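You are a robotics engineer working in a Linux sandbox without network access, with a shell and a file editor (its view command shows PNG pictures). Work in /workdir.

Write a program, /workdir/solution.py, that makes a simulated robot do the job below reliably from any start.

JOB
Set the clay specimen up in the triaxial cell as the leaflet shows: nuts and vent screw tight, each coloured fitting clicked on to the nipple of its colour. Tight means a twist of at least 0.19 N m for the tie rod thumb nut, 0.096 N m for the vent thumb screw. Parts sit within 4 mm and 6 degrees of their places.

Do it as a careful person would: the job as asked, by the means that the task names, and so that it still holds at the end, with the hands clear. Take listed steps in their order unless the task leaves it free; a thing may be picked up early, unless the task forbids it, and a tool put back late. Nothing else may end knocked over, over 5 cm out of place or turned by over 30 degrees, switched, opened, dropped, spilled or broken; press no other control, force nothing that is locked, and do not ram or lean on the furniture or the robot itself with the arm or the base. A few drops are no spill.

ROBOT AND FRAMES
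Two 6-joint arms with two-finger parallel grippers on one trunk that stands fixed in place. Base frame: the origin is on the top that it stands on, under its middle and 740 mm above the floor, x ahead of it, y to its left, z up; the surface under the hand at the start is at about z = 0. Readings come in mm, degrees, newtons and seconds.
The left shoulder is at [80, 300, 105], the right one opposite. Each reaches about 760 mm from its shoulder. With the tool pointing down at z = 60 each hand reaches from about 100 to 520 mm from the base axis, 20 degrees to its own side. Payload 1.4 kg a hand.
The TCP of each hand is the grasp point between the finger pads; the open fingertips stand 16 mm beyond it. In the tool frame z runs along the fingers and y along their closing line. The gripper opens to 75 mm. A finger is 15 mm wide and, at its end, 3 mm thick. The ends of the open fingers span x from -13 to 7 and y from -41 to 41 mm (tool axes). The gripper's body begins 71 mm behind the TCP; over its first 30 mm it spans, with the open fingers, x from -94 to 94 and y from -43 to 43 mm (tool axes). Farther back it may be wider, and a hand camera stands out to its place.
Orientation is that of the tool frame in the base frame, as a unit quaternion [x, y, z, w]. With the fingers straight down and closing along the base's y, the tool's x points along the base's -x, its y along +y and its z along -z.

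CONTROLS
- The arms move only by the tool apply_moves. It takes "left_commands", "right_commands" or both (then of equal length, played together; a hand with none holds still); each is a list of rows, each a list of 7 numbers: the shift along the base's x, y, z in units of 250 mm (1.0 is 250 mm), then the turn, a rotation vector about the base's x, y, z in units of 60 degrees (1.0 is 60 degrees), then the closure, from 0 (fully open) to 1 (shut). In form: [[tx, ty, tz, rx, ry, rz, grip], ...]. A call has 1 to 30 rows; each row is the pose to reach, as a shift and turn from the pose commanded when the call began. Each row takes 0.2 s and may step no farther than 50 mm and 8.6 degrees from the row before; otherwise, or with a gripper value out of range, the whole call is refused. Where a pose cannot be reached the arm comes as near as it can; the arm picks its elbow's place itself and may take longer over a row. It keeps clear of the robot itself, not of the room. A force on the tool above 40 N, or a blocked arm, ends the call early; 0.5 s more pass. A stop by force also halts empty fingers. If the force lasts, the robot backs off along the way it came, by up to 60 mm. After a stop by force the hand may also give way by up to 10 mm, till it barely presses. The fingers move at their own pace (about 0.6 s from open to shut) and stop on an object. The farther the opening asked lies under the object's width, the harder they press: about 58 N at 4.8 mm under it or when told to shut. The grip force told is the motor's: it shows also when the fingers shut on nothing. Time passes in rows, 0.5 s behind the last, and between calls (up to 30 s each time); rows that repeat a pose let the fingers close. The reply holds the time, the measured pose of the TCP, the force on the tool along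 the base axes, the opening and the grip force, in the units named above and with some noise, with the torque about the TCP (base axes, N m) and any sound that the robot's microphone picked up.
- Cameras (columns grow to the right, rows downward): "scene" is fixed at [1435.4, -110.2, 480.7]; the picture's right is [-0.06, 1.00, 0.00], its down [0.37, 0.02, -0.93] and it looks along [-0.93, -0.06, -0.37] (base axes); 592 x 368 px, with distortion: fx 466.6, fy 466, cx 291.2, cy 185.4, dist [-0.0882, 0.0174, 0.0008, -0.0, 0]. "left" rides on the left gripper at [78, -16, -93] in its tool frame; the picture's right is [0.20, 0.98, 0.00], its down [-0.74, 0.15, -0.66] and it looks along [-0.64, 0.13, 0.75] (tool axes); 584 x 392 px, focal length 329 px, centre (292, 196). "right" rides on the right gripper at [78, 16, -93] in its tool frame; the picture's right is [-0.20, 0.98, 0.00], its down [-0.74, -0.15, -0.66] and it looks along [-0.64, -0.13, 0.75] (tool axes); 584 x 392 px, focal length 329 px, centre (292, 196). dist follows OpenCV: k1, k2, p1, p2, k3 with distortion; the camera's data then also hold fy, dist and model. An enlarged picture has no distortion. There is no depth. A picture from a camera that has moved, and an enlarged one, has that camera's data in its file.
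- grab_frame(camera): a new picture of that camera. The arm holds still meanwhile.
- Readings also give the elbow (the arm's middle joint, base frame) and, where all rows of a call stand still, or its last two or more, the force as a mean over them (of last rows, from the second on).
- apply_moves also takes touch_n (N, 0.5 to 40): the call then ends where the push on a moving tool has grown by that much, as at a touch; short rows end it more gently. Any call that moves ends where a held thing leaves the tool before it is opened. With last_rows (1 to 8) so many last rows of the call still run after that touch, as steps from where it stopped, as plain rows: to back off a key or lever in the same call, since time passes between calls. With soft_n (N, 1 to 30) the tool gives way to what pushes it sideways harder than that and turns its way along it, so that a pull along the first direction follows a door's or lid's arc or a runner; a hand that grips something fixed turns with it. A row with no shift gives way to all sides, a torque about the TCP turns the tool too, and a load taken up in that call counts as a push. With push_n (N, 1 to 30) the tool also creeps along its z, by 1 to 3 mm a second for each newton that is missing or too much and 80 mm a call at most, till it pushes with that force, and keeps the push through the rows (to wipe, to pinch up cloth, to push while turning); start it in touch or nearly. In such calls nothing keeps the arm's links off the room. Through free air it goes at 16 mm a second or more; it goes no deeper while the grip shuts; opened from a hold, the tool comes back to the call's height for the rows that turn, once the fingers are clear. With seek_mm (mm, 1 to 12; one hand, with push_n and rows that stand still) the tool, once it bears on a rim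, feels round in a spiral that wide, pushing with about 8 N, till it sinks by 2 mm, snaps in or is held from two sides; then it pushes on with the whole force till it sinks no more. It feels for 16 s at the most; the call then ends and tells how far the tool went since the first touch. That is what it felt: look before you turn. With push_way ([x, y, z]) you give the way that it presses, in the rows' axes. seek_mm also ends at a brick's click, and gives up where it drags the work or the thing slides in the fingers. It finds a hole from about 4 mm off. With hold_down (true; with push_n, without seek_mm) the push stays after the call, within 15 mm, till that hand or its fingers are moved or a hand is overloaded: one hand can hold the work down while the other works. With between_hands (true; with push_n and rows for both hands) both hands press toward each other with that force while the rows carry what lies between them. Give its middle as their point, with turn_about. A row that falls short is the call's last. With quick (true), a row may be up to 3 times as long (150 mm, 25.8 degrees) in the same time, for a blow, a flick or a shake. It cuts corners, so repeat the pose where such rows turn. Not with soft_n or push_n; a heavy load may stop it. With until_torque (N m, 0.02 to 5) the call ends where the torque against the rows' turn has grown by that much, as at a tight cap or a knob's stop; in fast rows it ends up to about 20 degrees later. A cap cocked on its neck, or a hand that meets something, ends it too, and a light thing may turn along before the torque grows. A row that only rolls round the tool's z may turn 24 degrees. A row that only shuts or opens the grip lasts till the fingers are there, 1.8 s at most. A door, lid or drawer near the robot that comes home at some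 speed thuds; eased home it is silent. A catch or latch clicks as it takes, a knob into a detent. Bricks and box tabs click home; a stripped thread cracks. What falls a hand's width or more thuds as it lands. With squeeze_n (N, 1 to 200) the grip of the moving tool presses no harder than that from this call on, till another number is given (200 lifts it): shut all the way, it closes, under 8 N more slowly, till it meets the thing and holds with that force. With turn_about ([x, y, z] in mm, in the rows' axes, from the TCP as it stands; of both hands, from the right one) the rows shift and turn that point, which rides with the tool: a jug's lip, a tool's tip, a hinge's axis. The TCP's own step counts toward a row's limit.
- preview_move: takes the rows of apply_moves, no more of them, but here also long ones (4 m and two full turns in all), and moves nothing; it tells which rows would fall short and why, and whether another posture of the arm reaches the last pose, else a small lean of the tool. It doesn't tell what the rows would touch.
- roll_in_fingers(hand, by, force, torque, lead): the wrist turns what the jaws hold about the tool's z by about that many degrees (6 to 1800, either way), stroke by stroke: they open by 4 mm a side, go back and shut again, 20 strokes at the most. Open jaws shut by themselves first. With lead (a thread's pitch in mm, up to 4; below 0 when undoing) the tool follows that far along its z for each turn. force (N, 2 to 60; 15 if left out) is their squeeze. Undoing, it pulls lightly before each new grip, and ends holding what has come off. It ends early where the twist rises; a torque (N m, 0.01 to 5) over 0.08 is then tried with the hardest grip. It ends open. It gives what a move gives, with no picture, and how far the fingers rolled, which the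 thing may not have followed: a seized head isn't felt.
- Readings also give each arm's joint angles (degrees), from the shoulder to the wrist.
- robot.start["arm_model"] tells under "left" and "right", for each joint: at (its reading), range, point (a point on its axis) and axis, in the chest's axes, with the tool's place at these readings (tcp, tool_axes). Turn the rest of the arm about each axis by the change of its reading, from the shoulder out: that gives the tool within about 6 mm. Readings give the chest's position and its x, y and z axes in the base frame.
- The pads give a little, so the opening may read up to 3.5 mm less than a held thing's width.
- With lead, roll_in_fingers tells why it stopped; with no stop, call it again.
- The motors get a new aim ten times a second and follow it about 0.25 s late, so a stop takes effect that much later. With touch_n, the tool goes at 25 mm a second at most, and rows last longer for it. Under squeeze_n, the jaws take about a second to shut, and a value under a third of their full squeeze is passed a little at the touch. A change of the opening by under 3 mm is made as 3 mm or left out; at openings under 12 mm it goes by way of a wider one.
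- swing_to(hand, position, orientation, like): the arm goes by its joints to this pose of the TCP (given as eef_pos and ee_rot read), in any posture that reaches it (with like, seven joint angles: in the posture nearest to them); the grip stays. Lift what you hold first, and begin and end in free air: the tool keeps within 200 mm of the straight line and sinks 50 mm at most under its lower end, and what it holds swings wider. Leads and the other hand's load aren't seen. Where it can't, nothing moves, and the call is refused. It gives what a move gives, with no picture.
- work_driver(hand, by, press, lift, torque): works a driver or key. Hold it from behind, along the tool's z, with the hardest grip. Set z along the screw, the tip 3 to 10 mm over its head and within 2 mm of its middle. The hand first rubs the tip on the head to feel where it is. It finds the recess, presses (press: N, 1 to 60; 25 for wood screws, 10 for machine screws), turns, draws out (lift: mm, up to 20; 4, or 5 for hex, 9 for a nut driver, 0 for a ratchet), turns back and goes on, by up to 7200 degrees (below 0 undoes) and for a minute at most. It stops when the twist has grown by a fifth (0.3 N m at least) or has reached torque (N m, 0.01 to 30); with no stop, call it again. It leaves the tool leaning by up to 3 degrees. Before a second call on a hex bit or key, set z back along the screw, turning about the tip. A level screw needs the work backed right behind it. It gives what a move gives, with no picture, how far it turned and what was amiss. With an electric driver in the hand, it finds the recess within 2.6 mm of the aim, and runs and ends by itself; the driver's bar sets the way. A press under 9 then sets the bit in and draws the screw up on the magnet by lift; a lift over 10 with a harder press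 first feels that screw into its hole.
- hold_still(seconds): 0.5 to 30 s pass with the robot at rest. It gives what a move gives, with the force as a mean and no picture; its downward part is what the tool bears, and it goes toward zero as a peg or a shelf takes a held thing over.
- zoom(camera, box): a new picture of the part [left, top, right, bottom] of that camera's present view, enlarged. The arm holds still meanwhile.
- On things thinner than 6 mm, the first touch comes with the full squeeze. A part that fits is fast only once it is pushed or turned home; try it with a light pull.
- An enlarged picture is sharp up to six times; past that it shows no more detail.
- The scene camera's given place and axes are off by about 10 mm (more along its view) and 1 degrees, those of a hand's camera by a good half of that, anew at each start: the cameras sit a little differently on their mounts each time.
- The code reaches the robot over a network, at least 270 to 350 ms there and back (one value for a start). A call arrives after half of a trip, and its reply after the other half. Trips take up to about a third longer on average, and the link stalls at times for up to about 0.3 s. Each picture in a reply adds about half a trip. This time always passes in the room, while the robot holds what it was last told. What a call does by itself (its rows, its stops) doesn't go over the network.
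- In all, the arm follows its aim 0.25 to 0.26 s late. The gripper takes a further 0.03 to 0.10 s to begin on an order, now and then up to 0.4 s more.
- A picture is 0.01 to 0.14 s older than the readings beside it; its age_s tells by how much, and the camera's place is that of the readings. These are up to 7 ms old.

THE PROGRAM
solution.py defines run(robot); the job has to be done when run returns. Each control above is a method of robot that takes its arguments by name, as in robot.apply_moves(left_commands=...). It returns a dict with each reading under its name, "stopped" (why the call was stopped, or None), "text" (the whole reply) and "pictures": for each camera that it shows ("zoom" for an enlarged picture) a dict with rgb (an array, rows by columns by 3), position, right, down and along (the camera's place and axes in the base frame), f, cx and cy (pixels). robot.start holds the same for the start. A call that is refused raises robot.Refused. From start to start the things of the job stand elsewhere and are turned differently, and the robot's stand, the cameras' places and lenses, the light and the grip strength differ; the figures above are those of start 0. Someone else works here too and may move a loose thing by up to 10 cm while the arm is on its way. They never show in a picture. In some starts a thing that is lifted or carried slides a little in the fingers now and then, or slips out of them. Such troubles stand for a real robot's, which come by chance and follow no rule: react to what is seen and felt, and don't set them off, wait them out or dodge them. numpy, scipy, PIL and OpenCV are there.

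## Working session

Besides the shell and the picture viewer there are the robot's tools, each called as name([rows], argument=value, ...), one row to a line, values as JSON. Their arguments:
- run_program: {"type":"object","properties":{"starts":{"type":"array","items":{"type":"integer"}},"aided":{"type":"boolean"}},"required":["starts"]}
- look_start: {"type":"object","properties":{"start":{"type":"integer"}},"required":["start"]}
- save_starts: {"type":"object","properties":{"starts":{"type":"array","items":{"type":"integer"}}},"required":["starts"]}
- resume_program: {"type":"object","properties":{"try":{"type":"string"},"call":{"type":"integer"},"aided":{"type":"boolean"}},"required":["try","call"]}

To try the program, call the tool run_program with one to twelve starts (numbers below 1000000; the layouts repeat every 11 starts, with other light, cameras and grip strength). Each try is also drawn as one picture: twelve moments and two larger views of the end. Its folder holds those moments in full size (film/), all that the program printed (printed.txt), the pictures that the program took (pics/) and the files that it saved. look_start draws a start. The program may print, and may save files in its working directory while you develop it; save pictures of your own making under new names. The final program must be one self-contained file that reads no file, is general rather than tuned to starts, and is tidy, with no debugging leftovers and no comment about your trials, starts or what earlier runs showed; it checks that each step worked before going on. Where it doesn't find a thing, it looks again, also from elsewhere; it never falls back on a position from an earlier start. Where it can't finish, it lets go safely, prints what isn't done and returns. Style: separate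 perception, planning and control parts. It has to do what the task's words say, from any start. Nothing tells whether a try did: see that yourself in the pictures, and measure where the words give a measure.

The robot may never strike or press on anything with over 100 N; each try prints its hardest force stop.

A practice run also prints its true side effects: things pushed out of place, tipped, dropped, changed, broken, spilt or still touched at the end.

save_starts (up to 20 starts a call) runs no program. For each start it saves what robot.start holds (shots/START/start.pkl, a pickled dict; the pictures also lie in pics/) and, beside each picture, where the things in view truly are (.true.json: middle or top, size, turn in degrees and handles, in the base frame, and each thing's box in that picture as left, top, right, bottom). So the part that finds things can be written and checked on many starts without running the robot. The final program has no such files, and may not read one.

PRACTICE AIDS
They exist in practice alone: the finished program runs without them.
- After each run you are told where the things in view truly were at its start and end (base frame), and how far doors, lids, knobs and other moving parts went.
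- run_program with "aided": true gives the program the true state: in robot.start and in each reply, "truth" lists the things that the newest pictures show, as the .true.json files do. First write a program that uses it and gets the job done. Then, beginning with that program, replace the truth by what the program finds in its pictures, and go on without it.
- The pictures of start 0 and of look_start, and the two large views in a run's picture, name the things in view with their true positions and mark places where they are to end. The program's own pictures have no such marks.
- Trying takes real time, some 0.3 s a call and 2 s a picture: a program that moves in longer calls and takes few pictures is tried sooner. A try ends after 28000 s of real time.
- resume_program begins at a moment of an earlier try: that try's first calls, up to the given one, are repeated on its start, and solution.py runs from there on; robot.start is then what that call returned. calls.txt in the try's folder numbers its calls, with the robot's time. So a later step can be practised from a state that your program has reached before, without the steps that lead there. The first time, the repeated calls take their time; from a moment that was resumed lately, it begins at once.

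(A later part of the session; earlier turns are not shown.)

```bash
cd /workdir; wc -l src/*.py; ls dev
```

```text
   319 src/a_geometry.py
   143 src/b_parts.py
   419 src/d_fit.py
   194 src/d_sight.py
    89 src/e_kin.py
   134 src/f_hand.py
   127 src/g_plan.py
   284 src/g_tasks.py
   216 src/h_arm.py
   274 src/i_skills.py
   276 src/j_job.py
  2475 total
__pycache__
blk.py
build.py
cal1.py
cal10.pkl
cal2.py
cal21.pkl
cal3.py
cal4.py
cal5.py
dims.pkl
dims.py
dims2.py
dry.py
dry2.py
exp.py
f1.py
far22.pkl
feas.py
fing0.py
fing1.py
fing2.py
gen_poses.py
gripviews.pkl
gv.py
kin0.py
known10.pkl
known21.pkl
lag2.py
lag3.py
lag4.py
lagplot.py
lib.py
models.pkl
mont.py
old
p1.py
p2.py
poses.pkl
q1.py
q2.py
q3.py
q4.py
q5.py
q6.py
q7.py
q8.py
q9.py
reach.py
s1.py
s2.py
s3.py
s4.py
s5.py
s6.py
s7.py
show.py
sol.py
sv.py
sw11.pkl
sw12.pkl
sw13.pkl
sw14.pkl
sw15.pkl
sw16.pkl
sw17.pkl
sw18.pkl
sw19.pkl
sw20.pkl
sw21.pkl
t_model.py
t_model2.py
tools.py
top.py
tr.pkl
world10.py
```

```bash
cd /workdir; cat src/a_geometry.py src/b_parts.py
```

```text
"""Sets a clay specimen up in a triaxial cell with a two-armed robot."""
from contextlib import suppress
from functools import cached_property
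from typing import NamedTuple

import cv2
import numpy as np
from scipy.spatial import ConvexHull
from scipy.spatial.transform import Rotation

# =====================================================================================
# Geometry (millimetres; angles in radians unless a name or comment says degrees)
# =====================================================================================
DEG = np.pi / 180
UP = np.array([0.0, 0.0, 1.0])


def rot_x(a):
    c, s = np.cos(a), np.sin(a)
    return np.array([[1, 0, 0], [0, c, -s], [0, s, c]])


def rot_y(a):
    c, s = np.cos(a), np.sin(a)
    return np.array([[c, 0, s], [0, 1, 0], [-s, 0, c]])


def rot_z(a):
    c, s = np.cos(a), np.sin(a)
    return np.array([[c, -s, 0], [s, c, 0], [0, 0, 1]])


def rot_of(vector):
    return cv2.Rodrigues(np.asarray(vector, float))[0]


def turn_of(rot):
    return Rotation.from_matrix(rot).as_rotvec()


def norm(v):
    return float(np.linalg.norm(v))


def unit(v):
    return np.asarray(v, float) / max(norm(v), 1e-12)


def wrap(angle, period=2 * np.pi):
    return (angle + period / 2) % period - period / 2


def heading(angle):
    return np.array([np.cos(angle), np.sin(angle), 0.0])


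def bearing(v):
    return float(np.arctan2(v[1], v[0]))


def ring(radius, height, at=(0, 0), count=8):
    return [radius * heading(2 * np.pi * k / count) + (*at, height) for k in range(count)]


def column(foot, top):
    return np.outer(np.linspace(foot, top, 5), UP)


def grid(*axes):
    return np.stack(np.meshgrid(*axes, indexing='ij'), axis=-1).reshape(-1, len(axes)).astype(float)


def turn_between(a, b):
    """The shortest turn that takes direction a to direction b."""
    axis = np.cross(a, b)
    return unit(axis) * np.arctan2(norm(axis), np.dot(a, b))


class Pose:
    """A rigid transform. a @ b chains two of them; a(points) maps points."""

    def __init__(self, rot=None, pos=(0, 0, 0)):
        self.rot = np.eye(3) if rot is None else np.array(rot, float)
        self.pos = np.array(pos, float)

    def __matmul__(self, other):
        return Pose(self.rot @ other.rot, self.rot @ other.pos + self.pos)

    def __call__(self, points):
        return np.asarray(points, float) @ self.rot.T + self.pos

    def inverse(self):
        return Pose(self.rot.T, -self.rot.T @ self.pos)

    def shifted(self, shift):
        return Pose(self.rot, self.pos + shift)

    def turned(self, turn, about):
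        rot = rot_of(turn)
        return Pose(rot @ self.rot, rot @ (self.pos - about) + about)

    def nudged(self, step):
        """This pose after a small shift and turn (six numbers) along its own axes."""
        return self @ Pose(rot_of(step[3:]), step[:3])

    def step_to(self, other):
        """The six numbers by which this pose has to be nudged to become the other."""
        between = self.inverse() @ other
        return np.r_[between.pos, turn_of(between.rot)]

    @property
    def axis(self):
        return self.rot[:, 2]

    @property
    def yaw(self):
        return bearing(self.rot[:, 0])

    @property
    def lean(self):
        return float(np.arccos(np.clip(self.rot[2, 2], -1, 1)))


def upright(pos, yaw=0.0):
    return Pose(rot_z(yaw), pos)


def between(a, b, share):
    """A pose on the straight way from a to b."""
    return Pose(rot_of(share * turn_of(b.rot @ a.rot.T)) @ a.rot, a.pos + share * (b.pos - a.pos))


def apart(a, b):
    """The distance and the angle in degrees between two poses."""
    return norm(a.pos - b.pos), norm(turn_of(a.rot @ b.rot.T)) / DEG


class Frame:
    """A pose that may ride on another frame and that a fit may change."""

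    def __init__(self, local, parent=None):
        self.local, self.parent = local, parent

    @property
    def pose(self):
        return self.local if self.parent is None else self.parent.pose @ self.local

    def chain(self):
        return [self] + (self.parent.chain() if self.parent else [])

    def attach(self, parent):
        """Makes the frame ride on another one from where it is now."""
        self.local = self.pose if parent is None else parent.pose.inverse() @ self.pose
        self.parent = parent

    def place(self, pose):
        self.local = pose if self.parent is None else self.parent.pose.inverse() @ pose


class Shape:
    """Upright cylinders and convex blocks, with the edges that they show in a picture."""

    def __init__(self, opaque=True, turns=False):
        self.opaque = opaque
        self.turns = turns  # whether a turn about the vertical shows
        self.drums = []   # cylinders: x, y, radius, foot, top, bore
        self.blocks = []  # convex solids: rows of plane equations
        self.rims = []    # level circles: x, y, radius, height
        self.walls = []   # outlines of cylinders: x, y, radius, foot, top
        self.lines = []   # straight edges: both ends
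        self.corners = []  # the blocks' corner points
        self.patches = []  # a colour and points that show it

    def paint(self, colour, points):
        self.patches.append((colour, np.array(points, float)))
        return self

    def drum(self, radius, foot, top, at=(0, 0), rims=(True, True), bore=0.0, outline=True):
        self.drums.append((*at, radius, foot, top, bore))
        if outline:
            self.walls.append((*at, radius, foot, top))
        for height, shown in zip((foot, top), rims):
            if shown:
                self.rim(radius, height, at)
        return self

    def rim(self, radius, height, at=(0, 0)):
        self.rims.append((*at, radius, height))
        return self

    def block(self, corners):
        planes = ConvexHull(corners).equations
        self.blocks.append(np.unique(planes.round(5), axis=0))
        self.corners.append(np.array(corners, float))
        self.turns = True
        return self

    def box(self, low, high, edges=True):
        corners = np.array([[x, y, z] for z in (low[2], high[2]) for x, y in (
            (low[0], low[1]), (high[0], low[1]), (high[0], high[1]), (low[0], high[1]))], float)
        if edges:
            self.lines += [(corners[4 + i], corners[4 + (i + 1) % 4]) for i in range(4)]
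        return self.block(corners)

    def edge_points(self, eye, focal, spacing):
        """Points about `spacing` pixels apart on the edges, with tangents and edge numbers."""
        points, tangents = [], []

        def count(length, middle, least, most):
            return int(np.clip(length * focal / max(norm(middle - eye), 20) / spacing, least, most))

        for x, y, radius, z in self.rims:
            n = count(2 * np.pi * radius, np.array([x, y, z]), 8, 120)
            angle = np.arange(n) * 2 * np.pi / n
            cos, sin = np.cos(angle), np.sin(angle)
            points.append(np.c_[x + radius * cos, y + radius * sin, np.full(n, z)])
            tangents.append(np.c_[-sin, cos, np.zeros(n)])
        lines = list(self.lines)
        for x, y, radius, foot, top in self.walls:
            way = eye - (x, y, eye[2])
            half = np.arccos(min(1.0, radius / max(norm(way), 1e-6)))
            for side in (-1, 1):
                at = radius * heading(bearing(way) + side * half) + (x, y, 0)
                lines.append((at + foot * UP, at + top * UP))
        for a, b in lines:
            n = count(norm(b - a), (a + b) / 2, 1, 80)
            points.append(a + np.outer((np.arange(n) + 0.5) / n, b - a))
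            tangents.append(np.tile(unit(b - a), (n, 1)))
        numbers = np.concatenate([np.full(len(p), i) for i, p in enumerate(points)])
        return np.vstack(points), np.vstack(tangents), numbers

    def hides(self, eye, points, grow):
        """Which points the solids, grown by `grow`, hide from the eye."""
        ray = points - eye
        ray[np.abs(ray) < 1e-9] = 1e-9
        hidden = np.zeros(len(points), bool)
        if not self.opaque:
            return hidden
        square = ray[:, 0] ** 2 + ray[:, 1] ** 2
        for x, y, radius, foot, top, _ in self.drums:
            off = eye[:2] - (x, y)
            middle = -(ray[:, :2] @ off) / square
            room = middle ** 2 - (off @ off - (radius + grow) ** 2) / square
            half = np.sqrt(np.maximum(room, 0))
            a, b = (foot - grow - eye[2]) / ray[:, 2], (top + grow - eye[2]) / ray[:, 2]
            enter = np.maximum(np.maximum(middle - half, np.minimum(a, b)), 0)
            hidden |= enter < np.minimum(np.minimum(middle + half, np.maximum(a, b)), 1)
        for planes in self.blocks:
            slope = ray @ planes[:, :3].T
            slope[np.abs(slope) < 1e-9] = 1e-9
            cross = (grow - planes[:, :3] @ eye - planes[:, 3]) / slope
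            enter = np.maximum(np.where(slope < 0, cross, 0).max(axis=1), 0)
            hidden |= enter < np.minimum(np.where(slope > 0, cross, 1).min(axis=1), 1)
        return hidden

    def distance(self, points):
        """How far the points lie outside the solids (negative inside)."""
        nearest = np.full(len(points), 1e4)
        for x, y, radius, foot, top, bore in self.drums:
            out = np.hypot(points[:, 0] - x, points[:, 1] - y)
            out = np.maximum(out - radius, bore - out) if bore else out - radius
            off = np.maximum(foot - points[:, 2], points[:, 2] - top)
            gap = np.where((out > 0) & (off > 0), np.hypot(out, off), np.maximum(out, off))
            nearest = np.minimum(nearest, gap)
        for planes in self.blocks:
            nearest = np.minimum(nearest, (points @ planes[:, :3].T + planes[:, 3]).max(axis=1))
        return nearest

    @cached_property
    def skin(self):
        """Points a few millimetres apart along the blocks' ridges and round the cylinders."""
        points = []
        for corners in self.corners:
            faces = ConvexHull(corners).simplices
            for a, b in {tuple(sorted(face[[i, i - 1]])) for face in faces for i in range(3)}:
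                points.append(np.linspace(corners[a], corners[b], 2 + int(norm(corners[a] - corners[b]) / 9)))
        for x, y, radius, foot, top, _ in self.drums:
            rows = 2 + int((top - foot) / max(5, radius / 2))
            points += [ring(radius, z, (x, y), 6 + int(radius / 2)) for z in np.linspace(foot, top, rows)]
        points = np.vstack(points)
        return points[np.unique((points / 2).round(), axis=0, return_index=True)[1]]

    @cached_property
    def bounds(self):
        return self.skin.min(axis=0) - 1, self.skin.max(axis=0) + 1

    @cached_property
    def middle(self):
        return (self.bounds[0] + self.bounds[1]) / 2

    @cached_property
    def extent(self):
        return float(np.linalg.norm(self.skin - self.middle, axis=1).max())

    def gap(self, points, limit):
        """The least distance of the points from the solids, if it is under the limit."""
        low, high = self.bounds
        near = points[((points > low - limit) & (points < high + limit)).all(axis=1)]
        return min(limit, self.distance(near).min()) if len(near) else limit


class Body(Frame):
    """A shape in a place."""

    def __init__(self, name, shape, local, parent=None):
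        super().__init__(local, parent)
        self.name, self.shape = name, shape

    @property
    def middle(self):
        return self.pose(self.shape.middle)

    def family(self, bodies):
        """This body and those of the given ones that ride on it."""
        return [self] + [body for body in bodies if self in body.chain()[1:]]


class Trouble(Exception):
    """A step did not work out."""


# =====================================================================================
# The parts. Each has its origin at the middle of its foot and z along its axis.
# =====================================================================================
PLATE_TOP, SPIGOT_TOP, PEDESTAL_TOP, ROD_TOP = 22.0, 29.0, 38.0, 198.0
RODS = [58.0 * heading(a * DEG)[:2] for a in (90, 210, 330)]
NIPPLES = {'yellow': (52.0, -102.0), 'blue': (0.0, -102.0), 'red': (-52.0, -102.0)}
NIPPLE_FOOT, NIPPLE_TOP = 26.5, 39.5
VENT_HOLE = (0.0, -33.0)
HEAD_THICK, BOSS_TOP = 13.0, 35.0
CHAMBER_HEIGHT = 142.0
HEAD_TOP = PLATE_TOP + CHAMBER_HEIGHT + HEAD_THICK
NUT_SEAT = HEAD_TOP + 3
NUT_PITCH, VENT_PITCH = 1.25, 1.0
NUT_TIGHT, VENT_TIGHT = 0.19, 0.096  # newton metres
FITTING_HEIGHT = {'yellow': 50.0, 'blue': 34.0, 'red': 34.0}
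BOARD_TOP = {'base': PLATE_TOP, 'tray': 8.0, 'rest': 8.0}

# What the two boards carry, and where.
CARRIED = {
    'rest': [('disc', (-70, 0, 16)), ('disc', (0, 0, 16)), ('pad', (70, 0, 16))],
    'tray': [*(('nut', (x, 0, 8)) for x in (-60, 0, 60)), *(('washer', (x, -70, 17.3)) for x in (-60, 0, 60)),
             ('ram', (120, 0, 8)), ('vent screw', (120, -70, 12.5))],
}

# Logarithms of red over green, blue over green and brightness, each less that of the table.
COLOURS = {
    'table': (0, 0, 0), 'glass': (-0.03, 0.06, -0.25), 'grey': (0.12, 0.09, 0.05), 'white': (0.14, 0.05, 0.35),
    'steel': (0.12, 0.03, -0.1), 'dark': (0.11, 0.08, -1.0), 'wood': (0.3, -0.27, 0.05), 'brass': (0.3, -0.55, -0.5),
    'clay': (0.62, -0.2, -0.85), 'red': (1.05, -0.02, -0.65), 'blue': (-0.3, 0.52, -0.45),
    'yellow': (0.24, -1.1, -0.3), 'paper': (0.14, 0.04, 0.17),
}


def base_shape():
    """The cell's base, with its origin under the pedestal and the nipples towards -y."""
    shape = Shape().box((-79.7, -135.0, 0), (79.7, 79.7, PLATE_TOP))
    for at in RODS:
        shape.drum(3.85, PLATE_TOP, ROD_TOP - 0.3, at, rims=(True, False))
    shape.drum(38.2, PLATE_TOP, SPIGOT_TOP - 2, rims=(True, False))
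    shape.drum(18.8, SPIGOT_TOP, PEDESTAL_TOP - 0.3)
    for colour, at in NIPPLES.items():
        shape.rim(15.1, PLATE_TOP, at).drum(8.9, PLATE_TOP, NIPPLE_FOOT - 0.2, at)
        shape.drum(3.8, NIPPLE_FOOT, NIPPLE_TOP - 1.2, at, rims=(False, True))
        shape.paint(colour, ring(12.5, PLATE_TOP + 0.5, at, 6))
    shape.paint('grey', grid((-70, 70), (-70, 0, 70), PLATE_TOP + 0.5))
    return shape.paint('grey', grid((-26, 26), (-125, -70), PLATE_TOP + 0.5)).paint('blue', ring(32, SPIGOT_TOP))


def head_shape():
    shape = Shape(turns=True).drum(69.8, 0.2, HEAD_THICK - 0.2).drum(14.9, HEAD_THICK, BOSS_TOP - 0.3)
    shape.rim(6.1, BOSS_TOP).rim(3.1, HEAD_THICK, VENT_HOLE)
    for at in RODS:
        shape.rim(4.45, HEAD_THICK, at)
    shape.paint('blue', ring(62, HEAD_THICK, count=12)).paint('blue', ring(44, HEAD_THICK))
    return shape.paint('brass', column(24, 28))


def fitting_shape(colour):
    top = FITTING_HEIGHT[colour] - 1.2
    shape = Shape().drum(10.4, 0.2, 14.5).drum(10.3, 14.5, top, rims=(False, True))
    return shape.paint(colour, column(20, top)).paint(colour, ring(8, top, count=6)).paint(colour, ring(8, 19, count=6))


def chamber_shape():
    shape = Shape(opaque=False).drum(45.0, 0, CHAMBER_HEIGHT, bore=39.0).rim(39.0, 0).rim(39.0, CHAMBER_HEIGHT)
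    return shape.paint('glass', ring(40, 0)).paint('glass', ring(40, 35)).paint('glass', ring(40, 75))


def tray_shape():
    """The board that carries the washers, nuts, ram and vent screw, with its origin amid the nuts."""
    shape = Shape().box((-88.0, -100.0, 0), (150.0, 30.0, 8.0))
    shape.drum(16.0, 8, 38, (120, 0)).drum(14.0, 8, 19.7, (120, -70))
    return shape.paint('wood', grid((-82, -30, 30, 90, 144), (-94, -35, 24), 8))


def leaflet_shape():
    """The leaning board and the room over its foot, with its face towards -y."""
    corners = [(x, y, z) for x in (-210, 210) for y, z in ((-92, 0), (55, 265), (68, 265), (96, 0))]
    shape = Shape().block(corners)
    shape.lines = [(np.array(corners[a], float), np.array(corners[b], float))
                   for a, b in ((0, 1), (4, 5), (0, 4), (1, 5), (0, 3))]
    shape.paint('paper', [(x, -92 + 0.555 * z, z) for x in (-200, -70, 70, 200) for z in (8, 130, 255)])
    shape.paint('paper', grid(np.linspace(-200, 200, 6), -88, 8)).paint('paper', grid(-202, (-20, 30, 80), 0))
    return shape.paint('table', grid(np.linspace(-200, 200, 6), -112, 0)).paint('table', grid(-228, (-85, -30, 30, 85), 0))


def rest_shape():
    shape = Shape().box((-100, -30, 0), (100, 30, 8))
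    for x in (-70, 0, 70):
        shape.drum(13.0, 8, 16, (x, 0), rims=(True, False))
    return shape.paint('wood', grid((-95, -35, 35, 95), (-24, 24), 8))


SHAPES = {
    'base': base_shape(),
    'head': head_shape(),
    'chamber': chamber_shape(),
    'disc': Shape().drum(18.9, 0.1, 7.9).paint('grey', ring(14, 8)),
    'specimen': Shape().drum(18.9, 0.2, 75.8).paint('clay', ring(16, 3) + ring(16, 38) + ring(16, 76)),
    'pad': Shape().drum(18.9, 0.2, 13.5).drum(10.7, 13.5, 15.8, rims=(False, True)).paint('white', ring(16, 13.5)),
    'washer': Shape().drum(10.8, 0.1, 2.9).rim(4.7, 3.0).paint('steel', ring(8, 3)),
    'nut': Shape().drum(13.15, 6.1, 15.5).rim(4.4, 16.0).paint('brass', ring(10, 15.5)),
    'ram': Shape().drum(6.0, 0, 76.0, rims=(False, False)).drum(11.0, 76.0, 89.8).paint('steel', column(45, 89)),
    'vent screw': (Shape().drum(6.0, 8.0, 34.0, rims=(False, False)).drum(10.85, 34.0, 44.8)
                   .paint('dark', ring(8, 44.8))),
    'rest': rest_shape(),
    'leaflet': leaflet_shape(),
    'trunk': Shape().drum(50, 0, 45).drum(24, 45, 900, rims=(False, False), outline=False),
    'tray': tray_shape(),
    **{colour: fitting_shape(colour) for colour in NIPPLES},
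}


class Hold(NamedTuple):
    """How a kind of part is gripped."""
    low: float        # height of the pads' lower corners over the part's foot
    width: float      # what lies between the pads
    opening: float
    squeeze: float    # newtons
    weight: float     # kilograms
    tilts: tuple      # of the tool from straight down, in degrees, the best first
    lift: float = 40.0
    off: float = 0.0  # from the part's axis to the grip, along the closing line
    at: tuple = (0.0, 0.0, 0.0)  # where that axis is


FULL_SQUEEZE = 200.0
HOLDS = {
    **{colour: Hold(height - 24, 20.8, 40, FULL_SQUEEZE, 0.03, (20, 24, 28, 32, 36, 40, 44, 48))
       for colour, height in FITTING_HEIGHT.items()},
    'chamber': Hold(128, 6, 28, FULL_SQUEEZE, 0.27, (55, 51, 59, 47, 63), 30, off=42),
    'specimen': Hold(50, 38, 56, 6, 0.16, (55, 51, 47, 59, 43)),
    'disc': Hold(1, 38, 54, 15, 0.02, (43, 45, 41, 47, 38, 49, 35)),
    'pad': Hold(6, 38, 54, 15, 0.03, (43, 46, 48, 50, 52, 40, 37)),
    'rest': Hold(9.5, 26, 44, 25, 0.0, (44, 47, 49, 51, 52, 40), 0, at=(70.0, 0.0, 0.0)),
    'head': Hold(16, 30, 50, FULL_SQUEEZE, 0.5, (48, 50, 45, 52, 42)),
    'washer': Hold(-3, 21.6, 36, 20, 0.0, (42, 45, 38, 34, 48, 30)),
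    'nut': Hold(6.5, 26.3, 42, 20, 0.02, (42, 45, 38, 34, 48, 30)),
    'vent screw': Hold(35.5, 21.7, 40, 20, 0.02, (45, 41, 49, 37, 33)),
    'ram': Hold(78.5, 22, 40, 25, 0.1, (45, 49, 41, 53, 37), 50),
}
```

```bash
cd /workdir; cat src/e_kin.py src/f_hand.py src/g_plan.py
```

```text
# =====================================================================================
# The arms' kinematics (joint angles in degrees, without the unused third reading)
# =====================================================================================
SIDE_SIGN = {'left': -1, 'right': 1}
JOINT_LOW = np.array([-148.0, -88, 2, -88, 2, -118])
JOINT_HIGH = np.array([173.0, 118, 175, 88, 178, 118])
POINTING_DOWN = np.diag([-1.0, 1, -1])
UPPER_ARM, FOREARM, WRIST_DROP = 264.0, np.array([245.0, 0, 60]), 74.0
WRIST_TO_TCP = np.array([-44.0, 0, -166.25])


def arm_root(side):
    return np.array([60.0, -300.0 * SIDE_SIGN[side], 105.0])


def arm_chain(side, joints):
    """The tool's pose, and a point on and the direction of each joint's axis."""
    sign, q = SIDE_SIGN[side], np.asarray(joints) * DEG
    r1 = rot_z(sign * q[0])
    r2 = r1 @ rot_y(q[1])
    r3 = r2 @ rot_y(q[2] - np.pi / 2)
    r4 = r3 @ rot_y(q[3] - np.pi / 2)
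    r5 = r4 @ rot_x(-sign * (q[4] - np.pi / 2))
    r6 = r5 @ rot_z(-sign * q[5])
    shoulder = arm_root(side) + 20 * r1[:, 0]
    elbow = shoulder + UPPER_ARM * r2[:, 2]
    bend = elbow + r3 @ FOREARM
    wrist = bend - WRIST_DROP * r4[:, 2]
    points = np.array([arm_root(side), shoulder, elbow, bend, wrist, wrist])
    axes = np.array([sign * UP, r1[:, 1], r1[:, 1], r1[:, 1], -sign * r4[:, 0], -sign * r5[:, 2]])
    return Pose(r6 @ POINTING_DOWN, wrist + r6 @ WRIST_TO_TCP), points, axes


def tool_pose(side, joints):
    return arm_chain(side, joints)[0]


def levers(side, joints, point=(0, 0, 0)):
    """For each joint, its torque per newton at a point of the tool's frame and per newton metre."""
    tool, points, axes = arm_chain(side, joints)
    return np.c_[np.cross(axes, tool(point) - points) / 1000, axes]


def tool_slopes(side, joints, point=(0, 0, 0)):
    """How a point of the tool's frame shifts and the tool turns for a degree of each joint."""
    return levers(side, joints, point).T * np.repeat((1000, 1), 3)[:, None] * DEG


def solve_joints(side, pose):
    """The joint angles, elbow up, for a pose of the tool; None where it is too far."""
    sign, r6 = SIDE_SIGN[side], pose.rot @ POINTING_DOWN
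    wrist = pose.pos - r6 @ WRIST_TO_TCP - arm_root(side)
    swing = bearing(wrist)
    rest = rot_z(-swing) @ r6
    pitch = np.arctan2(rest[0, 2], rest[2, 2])
    out = np.hypot(wrist[0], wrist[1]) - 20 + WRIST_DROP * np.sin(pitch)
    up = wrist[2] + WRIST_DROP * np.cos(pitch)
    fore = norm(FOREARM)
    cosine = (out ** 2 + up ** 2 - UPPER_ARM ** 2 - fore ** 2) / (2 * UPPER_ARM * fore)
    if abs(cosine) > 1:
        return None
    fold = np.arccos(cosine)
    q2 = np.arctan2(out, up) - np.arctan2(fore * np.sin(fold), UPPER_ARM + fore * cosine)
    q3 = fold + np.arctan2(FOREARM[2], FOREARM[0])
    return np.array([sign * swing, q2, q3, wrap(pitch + np.pi - q2 - q3),
                     np.pi / 2 + sign * np.arcsin(np.clip(rest[1, 2], -1, 1)),
                     -sign * np.arctan2(rest[1, 0], rest[1, 1])]) / DEG


def joint_room(joints):
    return float(min((joints - JOINT_LOW).min(), (JOINT_HIGH - joints).min()))


def aim(azimuth, tilt):
    """The tool turned `tilt` degrees from straight down towards `azimuth`, closing line level.

    The camera is on the side away from the azimuth; a negative tilt brings it on top.
    """
    return rot_z(azimuth * DEG) @ rot_y(-tilt * DEG) @ POINTING_DOWN


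def camera_mount(side):
    """The hand camera's nominal pose in the tool's frame."""
    s = SIDE_SIGN[side]
    along = unit([-0.6428, -0.1315 * s, 0.7547])
    right = unit([-0.2004 * s, 0.9797, 0])
    return Pose(np.c_[right, np.cross(along, right), along], (78.0, 16.0 * s, -93.0))


def finger_shape(sign):
    """One finger in the tool's axes, with its pad at y = 0."""
    named = dict(tip=(6.2, -0.36, 15.4), heel=(-6.1, -0.24, 14.7), tip_back=(6.2, 2.82, 15.4),
                 heel_back=(-6.1, 2.82, 14.7), front=(6.7, 2.73, -46.8), rear=(-47.2, 1.6, -31.8),
                 rear_back=(-47.7, 12.8, -31.8), bend=(6.1, 7.7, -11.6), rib=(6.1, 20.4, -41.8))
    at = {name: np.multiply(point, (1, sign, 1)) for name, point in named.items()}
    root = np.multiply([(7, 3, -62), (7, 26, -62), (7, 26, -50), (-60, 26, -50), (-60, 3, -62), (-60, 26, -62)],
                       (1, sign, 1))
    shape = Shape().block([point for name, point in at.items() if name != 'rib'])
    shape.block([at['bend'], at['front'], at['rear'], at['rear_back'], *root])
    for a, b in (('tip', 'front'), ('heel', 'rear'), ('tip', 'heel'), ('tip_back', 'bend'),
                 ('bend', 'rib'), ('tip', 'tip_back')):
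        trim = unit(at[b] - at[a]) * (1.5 if norm(at[b] - at[a]) > 8 else 0.7)
        shape.lines.append((at[a] + trim, at[b] - trim))
    tail = [(x, y * sign, z) for x, z in ((-48, -32), (-60, -62), (-93, -53), (-93, -62)) for y in (8, 25)]
    return shape.block(tail)


def palm_shape(side):
    """The gripper's rails and motor and the camera on its stalk, in the tool's axes."""
    shape = Shape().box((-88, -44, -86), (0, 44, -58), edges=False)
    shape.box((-98, -17, -114), (-70, 17, -86), edges=False).drum(30, -195, -86, (-44, 0))
    cube = camera_mount(side)([(x, y, z) for x in (-13, 13) for y in (-11, 11) for z in (-26, -2)])
    stalk = [np.add(end, (0, y, z)) for end in (cube.mean(axis=0), (-44, 0, -120)) for y in (-4, 4) for z in (-4, 4)]
    return shape.block(cube).block(stalk)


class ArmModel:
    """Where the tool truly is for given joint readings, learnt from the hand camera's pictures.

    The unknowns come in sixes: the tool's seat on the wrist, the arm's seat on the table,
    the joints' zeros, their give under load and their play. The last three are a shift of
    the tool that the joints make up between them.
    """
    MEAN = np.r_[np.zeros(18), 0, 0.045, 0.08, 0.33, 0.8, 0.3, 0.13, 0.01, 0.01, 0.02, 0.03, 0.02, 0, 0, 0]
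    SIGMA = np.r_[0.8, 0.8, 0.8, 0.5, 0.5, 0.5, 4, 4, 2, 0.8, 0.8, 0.5, 1.5, 1.0, 1.5, 4.0, 2.5, 3.0,
                  1e-3, 0.02, 0.05, 0.1, 0.5, 0.3, 0.05, 0.02, 0.02, 0.03, 0.03, 0.03, 16, 12, 6]
    UNITS = np.array([1, 1, 1, DEG, DEG, DEG])
    SCATTER = spread(0.5, 0.09)
    STRAIGHTEST = 40.0

    def __init__(self, side):
        self.side = side
        self.adopt(self.MEAN)
        self.covariance = np.diag(self.SIGMA ** 2)
        self.samples = []

    def torques(self, joints, load=0.0):
        tool, points, axes = arm_chain(self.side, joints)
        masses = np.array([0, 1.2, 0.9, 0.45, 0.4, 0.6, load])
        middles = np.vstack([points[0], (points[1:4] + points[2:5]) / 2,
                             tool([(-44, 0, -160), (-44, 0, -85), (0, 0, 0)])])
        moments = np.array([masses[j:] @ (middles[j:] - points[j]) for j in range(6)])
        return 9.81e-3 * (moments[:, 0] * axes[:, 1] - moments[:, 1] * axes[:, 0])

    def shares(self, joints):
        """The joints' turns that shift the tool by a millimetre along each axis."""
        lever = levers(self.side, joints)
        return lever @ np.linalg.inv(lever.T @ lever + 0.012 ** 2 * np.eye(6))[:, :3] / 1000 / DEG

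    def adopt(self, values):
        foot = Pose(None, arm_root(self.side) * (1, 1, 0))
        self.values, self.zeros, self.give, self.shift = values, values[12:18], values[18:24], values[30:]
        self.tool_seat = Pose().nudged(values[:6] * self.UNITS)
        self.trim = Pose()
        self.arm_seat = foot.nudged(values[6:12] * self.UNITS) @ foot.inverse()
        stretched = np.array([0, 60, self.STRAIGHTEST, 30, 90, 0])
        self.elbow_limit = self.STRAIGHTEST + max(self.shares(stretched)[2] @ self.shift, -8)

    def factors(self, joints, slack=np.zeros(6), load=0.0, push=0.0):
        """How the true joint angles change with the unknowns."""
        return np.hstack([np.eye(6), np.diag(self.torques(joints, load) - push), -np.diag(slack), self.shares(joints)])

    def true_joints(self, joints, factors):
        return joints + factors @ self.values[12:]

    def predict(self, joints, factors):
        """The tool's true pose and how it changes, along its own axes, with the unknowns."""
        tool, points, axes = arm_chain(self.side, self.true_joints(joints, factors))
        tool = tool @ self.tool_seat

        def turning(about, directions):
            return DEG * np.c_[np.cross(directions, tool.pos - about) @ tool.rot, directions @ tool.rot].T

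        slopes = np.hstack([np.diag(self.UNITS), np.r_[tool.rot.T, np.zeros((3, 3))],
                            turning(arm_root(self.side) * (1, 1, 0), np.eye(3)), turning(points, axes) @ factors])
        return self.arm_seat @ tool, slopes

    def doubt(self, joints, factors):
        slopes = self.predict(joints, factors)[1]
        return slopes @ self.covariance @ slopes.T + self.SCATTER

    def learn(self, joints, factors, seen, information):
        """Adds a pose of the tool that a picture gave and estimates the unknowns again."""
        weight = np.linalg.solve(np.eye(6) + information @ self.SCATTER, information)
        self.samples.append((joints, factors, seen, weight))
        for _ in range(3):
            total, pull = np.diag(self.SIGMA ** -2.0), (self.MEAN - self.values) / self.SIGMA ** 2
            for joints, factors, seen, weight in self.samples:
                pose, slopes = self.predict(joints, factors)
                miss = pose.step_to(seen)
                if len(self.samples) > 4:
                    weight = weight / (1 + miss @ weight @ miss / 25)
                total += slopes.T @ weight @ slopes
                pull += slopes.T @ weight @ miss
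            self.covariance = np.linalg.inv(total)
            self.adopt(self.values + self.covariance @ pull)

    def chain(self, true):
        """The tool's pose and the joints' places and axes for true joint angles."""
        tool, points, axes = arm_chain(self.side, true)
        return self.arm_seat @ tool @ self.tool_seat @ self.trim, self.arm_seat(points), axes

    def solve(self, pose):
        """The true joint angles that give the tool this pose, or None."""
        return solve_joints(self.side, self.arm_seat.inverse() @ pose @ (self.tool_seat @ self.trim).inverse())

    def reading(self, true, load=0.0, push=0.0):
        """What the joints read, play aside, at these true angles."""
        joints = true - self.zeros
        for _ in range(20):
            miss = true - self.true_joints(joints, self.factors(joints, load=load, push=push))
            joints = joints + miss
            if np.abs(miss).max() < 0.01 or joints[2] < self.STRAIGHTEST - 6:
                break
        return joints

    def room(self, true):
        """How many degrees a posture is from the joints' stops and from a straight elbow."""
        if true is None:
            return -90.0
        return min(joint_room(true), joint_room(true - self.zeros), true[2] - self.elbow_limit)


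# =====================================================================================
# Planning: clearances and paths
# =====================================================================================
FINGERS = {sign: finger_shape(sign) for sign in (1, -1)}
PALMS = {side: palm_shape(side) for side in SIDE_SIGN}
LINKS = [Shape().drum(55, -55, length + 55) for length in (UPPER_ARM, norm(FOREARM), WRIST_DROP)]
FULL_OPENING = 75.0
LINK_RADIUS, OWN_RADIUS = 39.0, 62.0


class Space:
    """The room that one arm has among the bodies, with a given opening and load.

    `load` is a shape and its pose in the tool's frame. The hand may touch the bodies in
    `by_hand` and the load those in `by_load` (None there stands for the table).
    """

    def __init__(self, model, bodies, opening, load=None, by_hand=(), by_load=()):
        self.model = model
        self.movers = [(FINGERS[sign], Pose(None, (0, sign * opening / 2, 0)), by_hand) for sign in FINGERS]
        self.movers.append((PALMS[model.side], Pose(), ()))
        if load:
            self.movers.append((*load, by_load))
        self.bodies = [(body, body.pose.inverse(), body.pose(body.shape.skin)) for body in bodies]
        self.tops = [skin[:, 2].max() for _, _, skin in self.bodies]
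        self.middles = np.array([body.middle for body in bodies])
        self.extents = np.array([body.shape.extent for body in bodies])

    def hand_gap(self, tool, limit):
        """How near the hand and its load come to anything, if it is nearer than the limit."""
        for shape, local, allowed in self.movers:
            pose = tool @ local
            points, back = pose(shape.skin), pose.inverse()
            if None not in allowed:
                limit = min(limit, points[:, 2].min())
            apart = np.linalg.norm(self.middles - pose(shape.middle), axis=1) - self.extents - shape.extent
            for i in np.flatnonzero(apart < limit):
                body, inverse, skin = self.bodies[i]
                if body not in allowed:
                    limit = min(body.shape.gap(inverse(points), limit), shape.gap(back(skin), limit))
        return limit

    def gap(self, joints, limit):
        tool, (root, shoulder, elbow, bend, wrist, _), axes = self.model.chain(joints)
        knee = elbow + np.cross(bend - elbow, axes[2]) / 10
        ends = ((shoulder, elbow, 6), (elbow - 10 * axes[2], elbow + 10 * axes[2], 2), (knee, bend, 9),
                (bend, wrist, 3), (wrist, wrist + 50 * unit(np.cross(axes[2], bend - wrist)), 2))
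        links = np.vstack([np.linspace(*end) for end in ends])
        near = min(limit + LINK_RADIUS, links[:, 2].min())
        lowest = links[:, 2].min()
        for (body, inverse, _), top in zip(self.bodies, self.tops):
            if top > lowest - near:
                near = body.shape.gap(inverse(links), near)
        near -= LINK_RADIUS
        if joints[2] > 110:
            own = np.vstack([np.linspace(root * (1, 1, 0), root, 4), np.linspace(shoulder, elbow, 9)])
            near = PALMS[self.model.side].gap(tool.inverse()(own), near + OWN_RADIUS) - OWN_RADIUS
        return self.hand_gap(tool, near)

    def ease(self, poses):
        """How freely the arm takes all these poses: about 1 at best, and under 0 if it cannot."""
        room, gap, postures = 18.0, 16.0, []
        for pose in poses:
            postures.append(self.model.solve(pose))
            room = min(room, self.model.room(postures[-1]) - 1)
            if room < 0:
                return -1.0
        for joints in postures:
            gap = self.gap(joints, gap)
            if gap < 2:
                return -1.0
        room, gap = room / 18, (gap - 2) / 14
        twisted = max(abs(joints[4] - 90) / 250 + abs(joints[5]) / 500 for joints in postures)
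        return min(room, gap) * (0.8 + 0.1 * (room + gap) - twisted)

    def sweep(self, a, b):
        """About how far any part of the hand moves between two postures."""
        return float(np.abs(b - a) @ (600, 600, 520, 330, 260, 150)) * DEG

    def passable(self, a, b, margin):
        """Whether the straight way between two postures keeps the margin that each posture needs."""
        length, done = max(self.sweep(a, b), 1e-6), 0.0
        while done < length:
            joints = a + (b - a) * done / length
            gap, needed = self.gap(joints, 90), margin(joints)
            if gap < needed:
                return False
            done += max(gap - needed / 2, 5)
        return True

    def route(self, start, goal, wanted):
        """Postures that lead from start to goal in straight steps, or None.

        The margin grows from what there is at the two ends to the wanted one.
        """
        ends = [(end, self.gap(end, wanted + 1) - 1) for end in (start, goal)]

        def margin(joints):
            return min(wanted, *(gap + 0.08 * self.sweep(joints, end) for end, gap in ends))

        if self.passable(start, goal, margin):
            return [start, goal]
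        chance = np.random.default_rng(0)
        trees = [[[start]], [[goal]]]
        for turn in range(600):
            own, other = trees[turn % 2], trees[1 - turn % 2]
            wish = start + (goal - start) * chance.uniform(-0.2, 1.2)
            wish = wish + chance.normal((0, -14, -5, 0, 0, 0), (15, 15, 15, 20, 15, 25)) * (1 + turn / 200)
            wish = np.clip(wish, JOINT_LOW + (8, 8, 20, 8, 8, 8), JOINT_HIGH - 8)
            branch = min(own, key=lambda path: self.sweep(path[-1], wish))
            step = branch[-1] + (wish - branch[-1]) * min(1, chance.uniform(60, 400) / self.sweep(branch[-1], wish))
            if self.gap(step, 50) < wanted or not self.passable(branch[-1], step, margin):
                continue
            own.append(branch + [step])
            facing = min(other, key=lambda path: self.sweep(path[-1], step))
            if self.passable(step, facing[-1], margin):
                path = own[-1] + facing[::-1]
                return self.straighten(path[::-1] if turn % 2 else path, margin)
        return None

    def straighten(self, path, margin):
        if len(path) <= 2:
            return path
        last = next((i for i in range(len(path) - 1, 1, -1) if self.passable(path[0], path[i], margin)), 1)
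        return [path[0]] + self.straighten(path[last:], margin)
```

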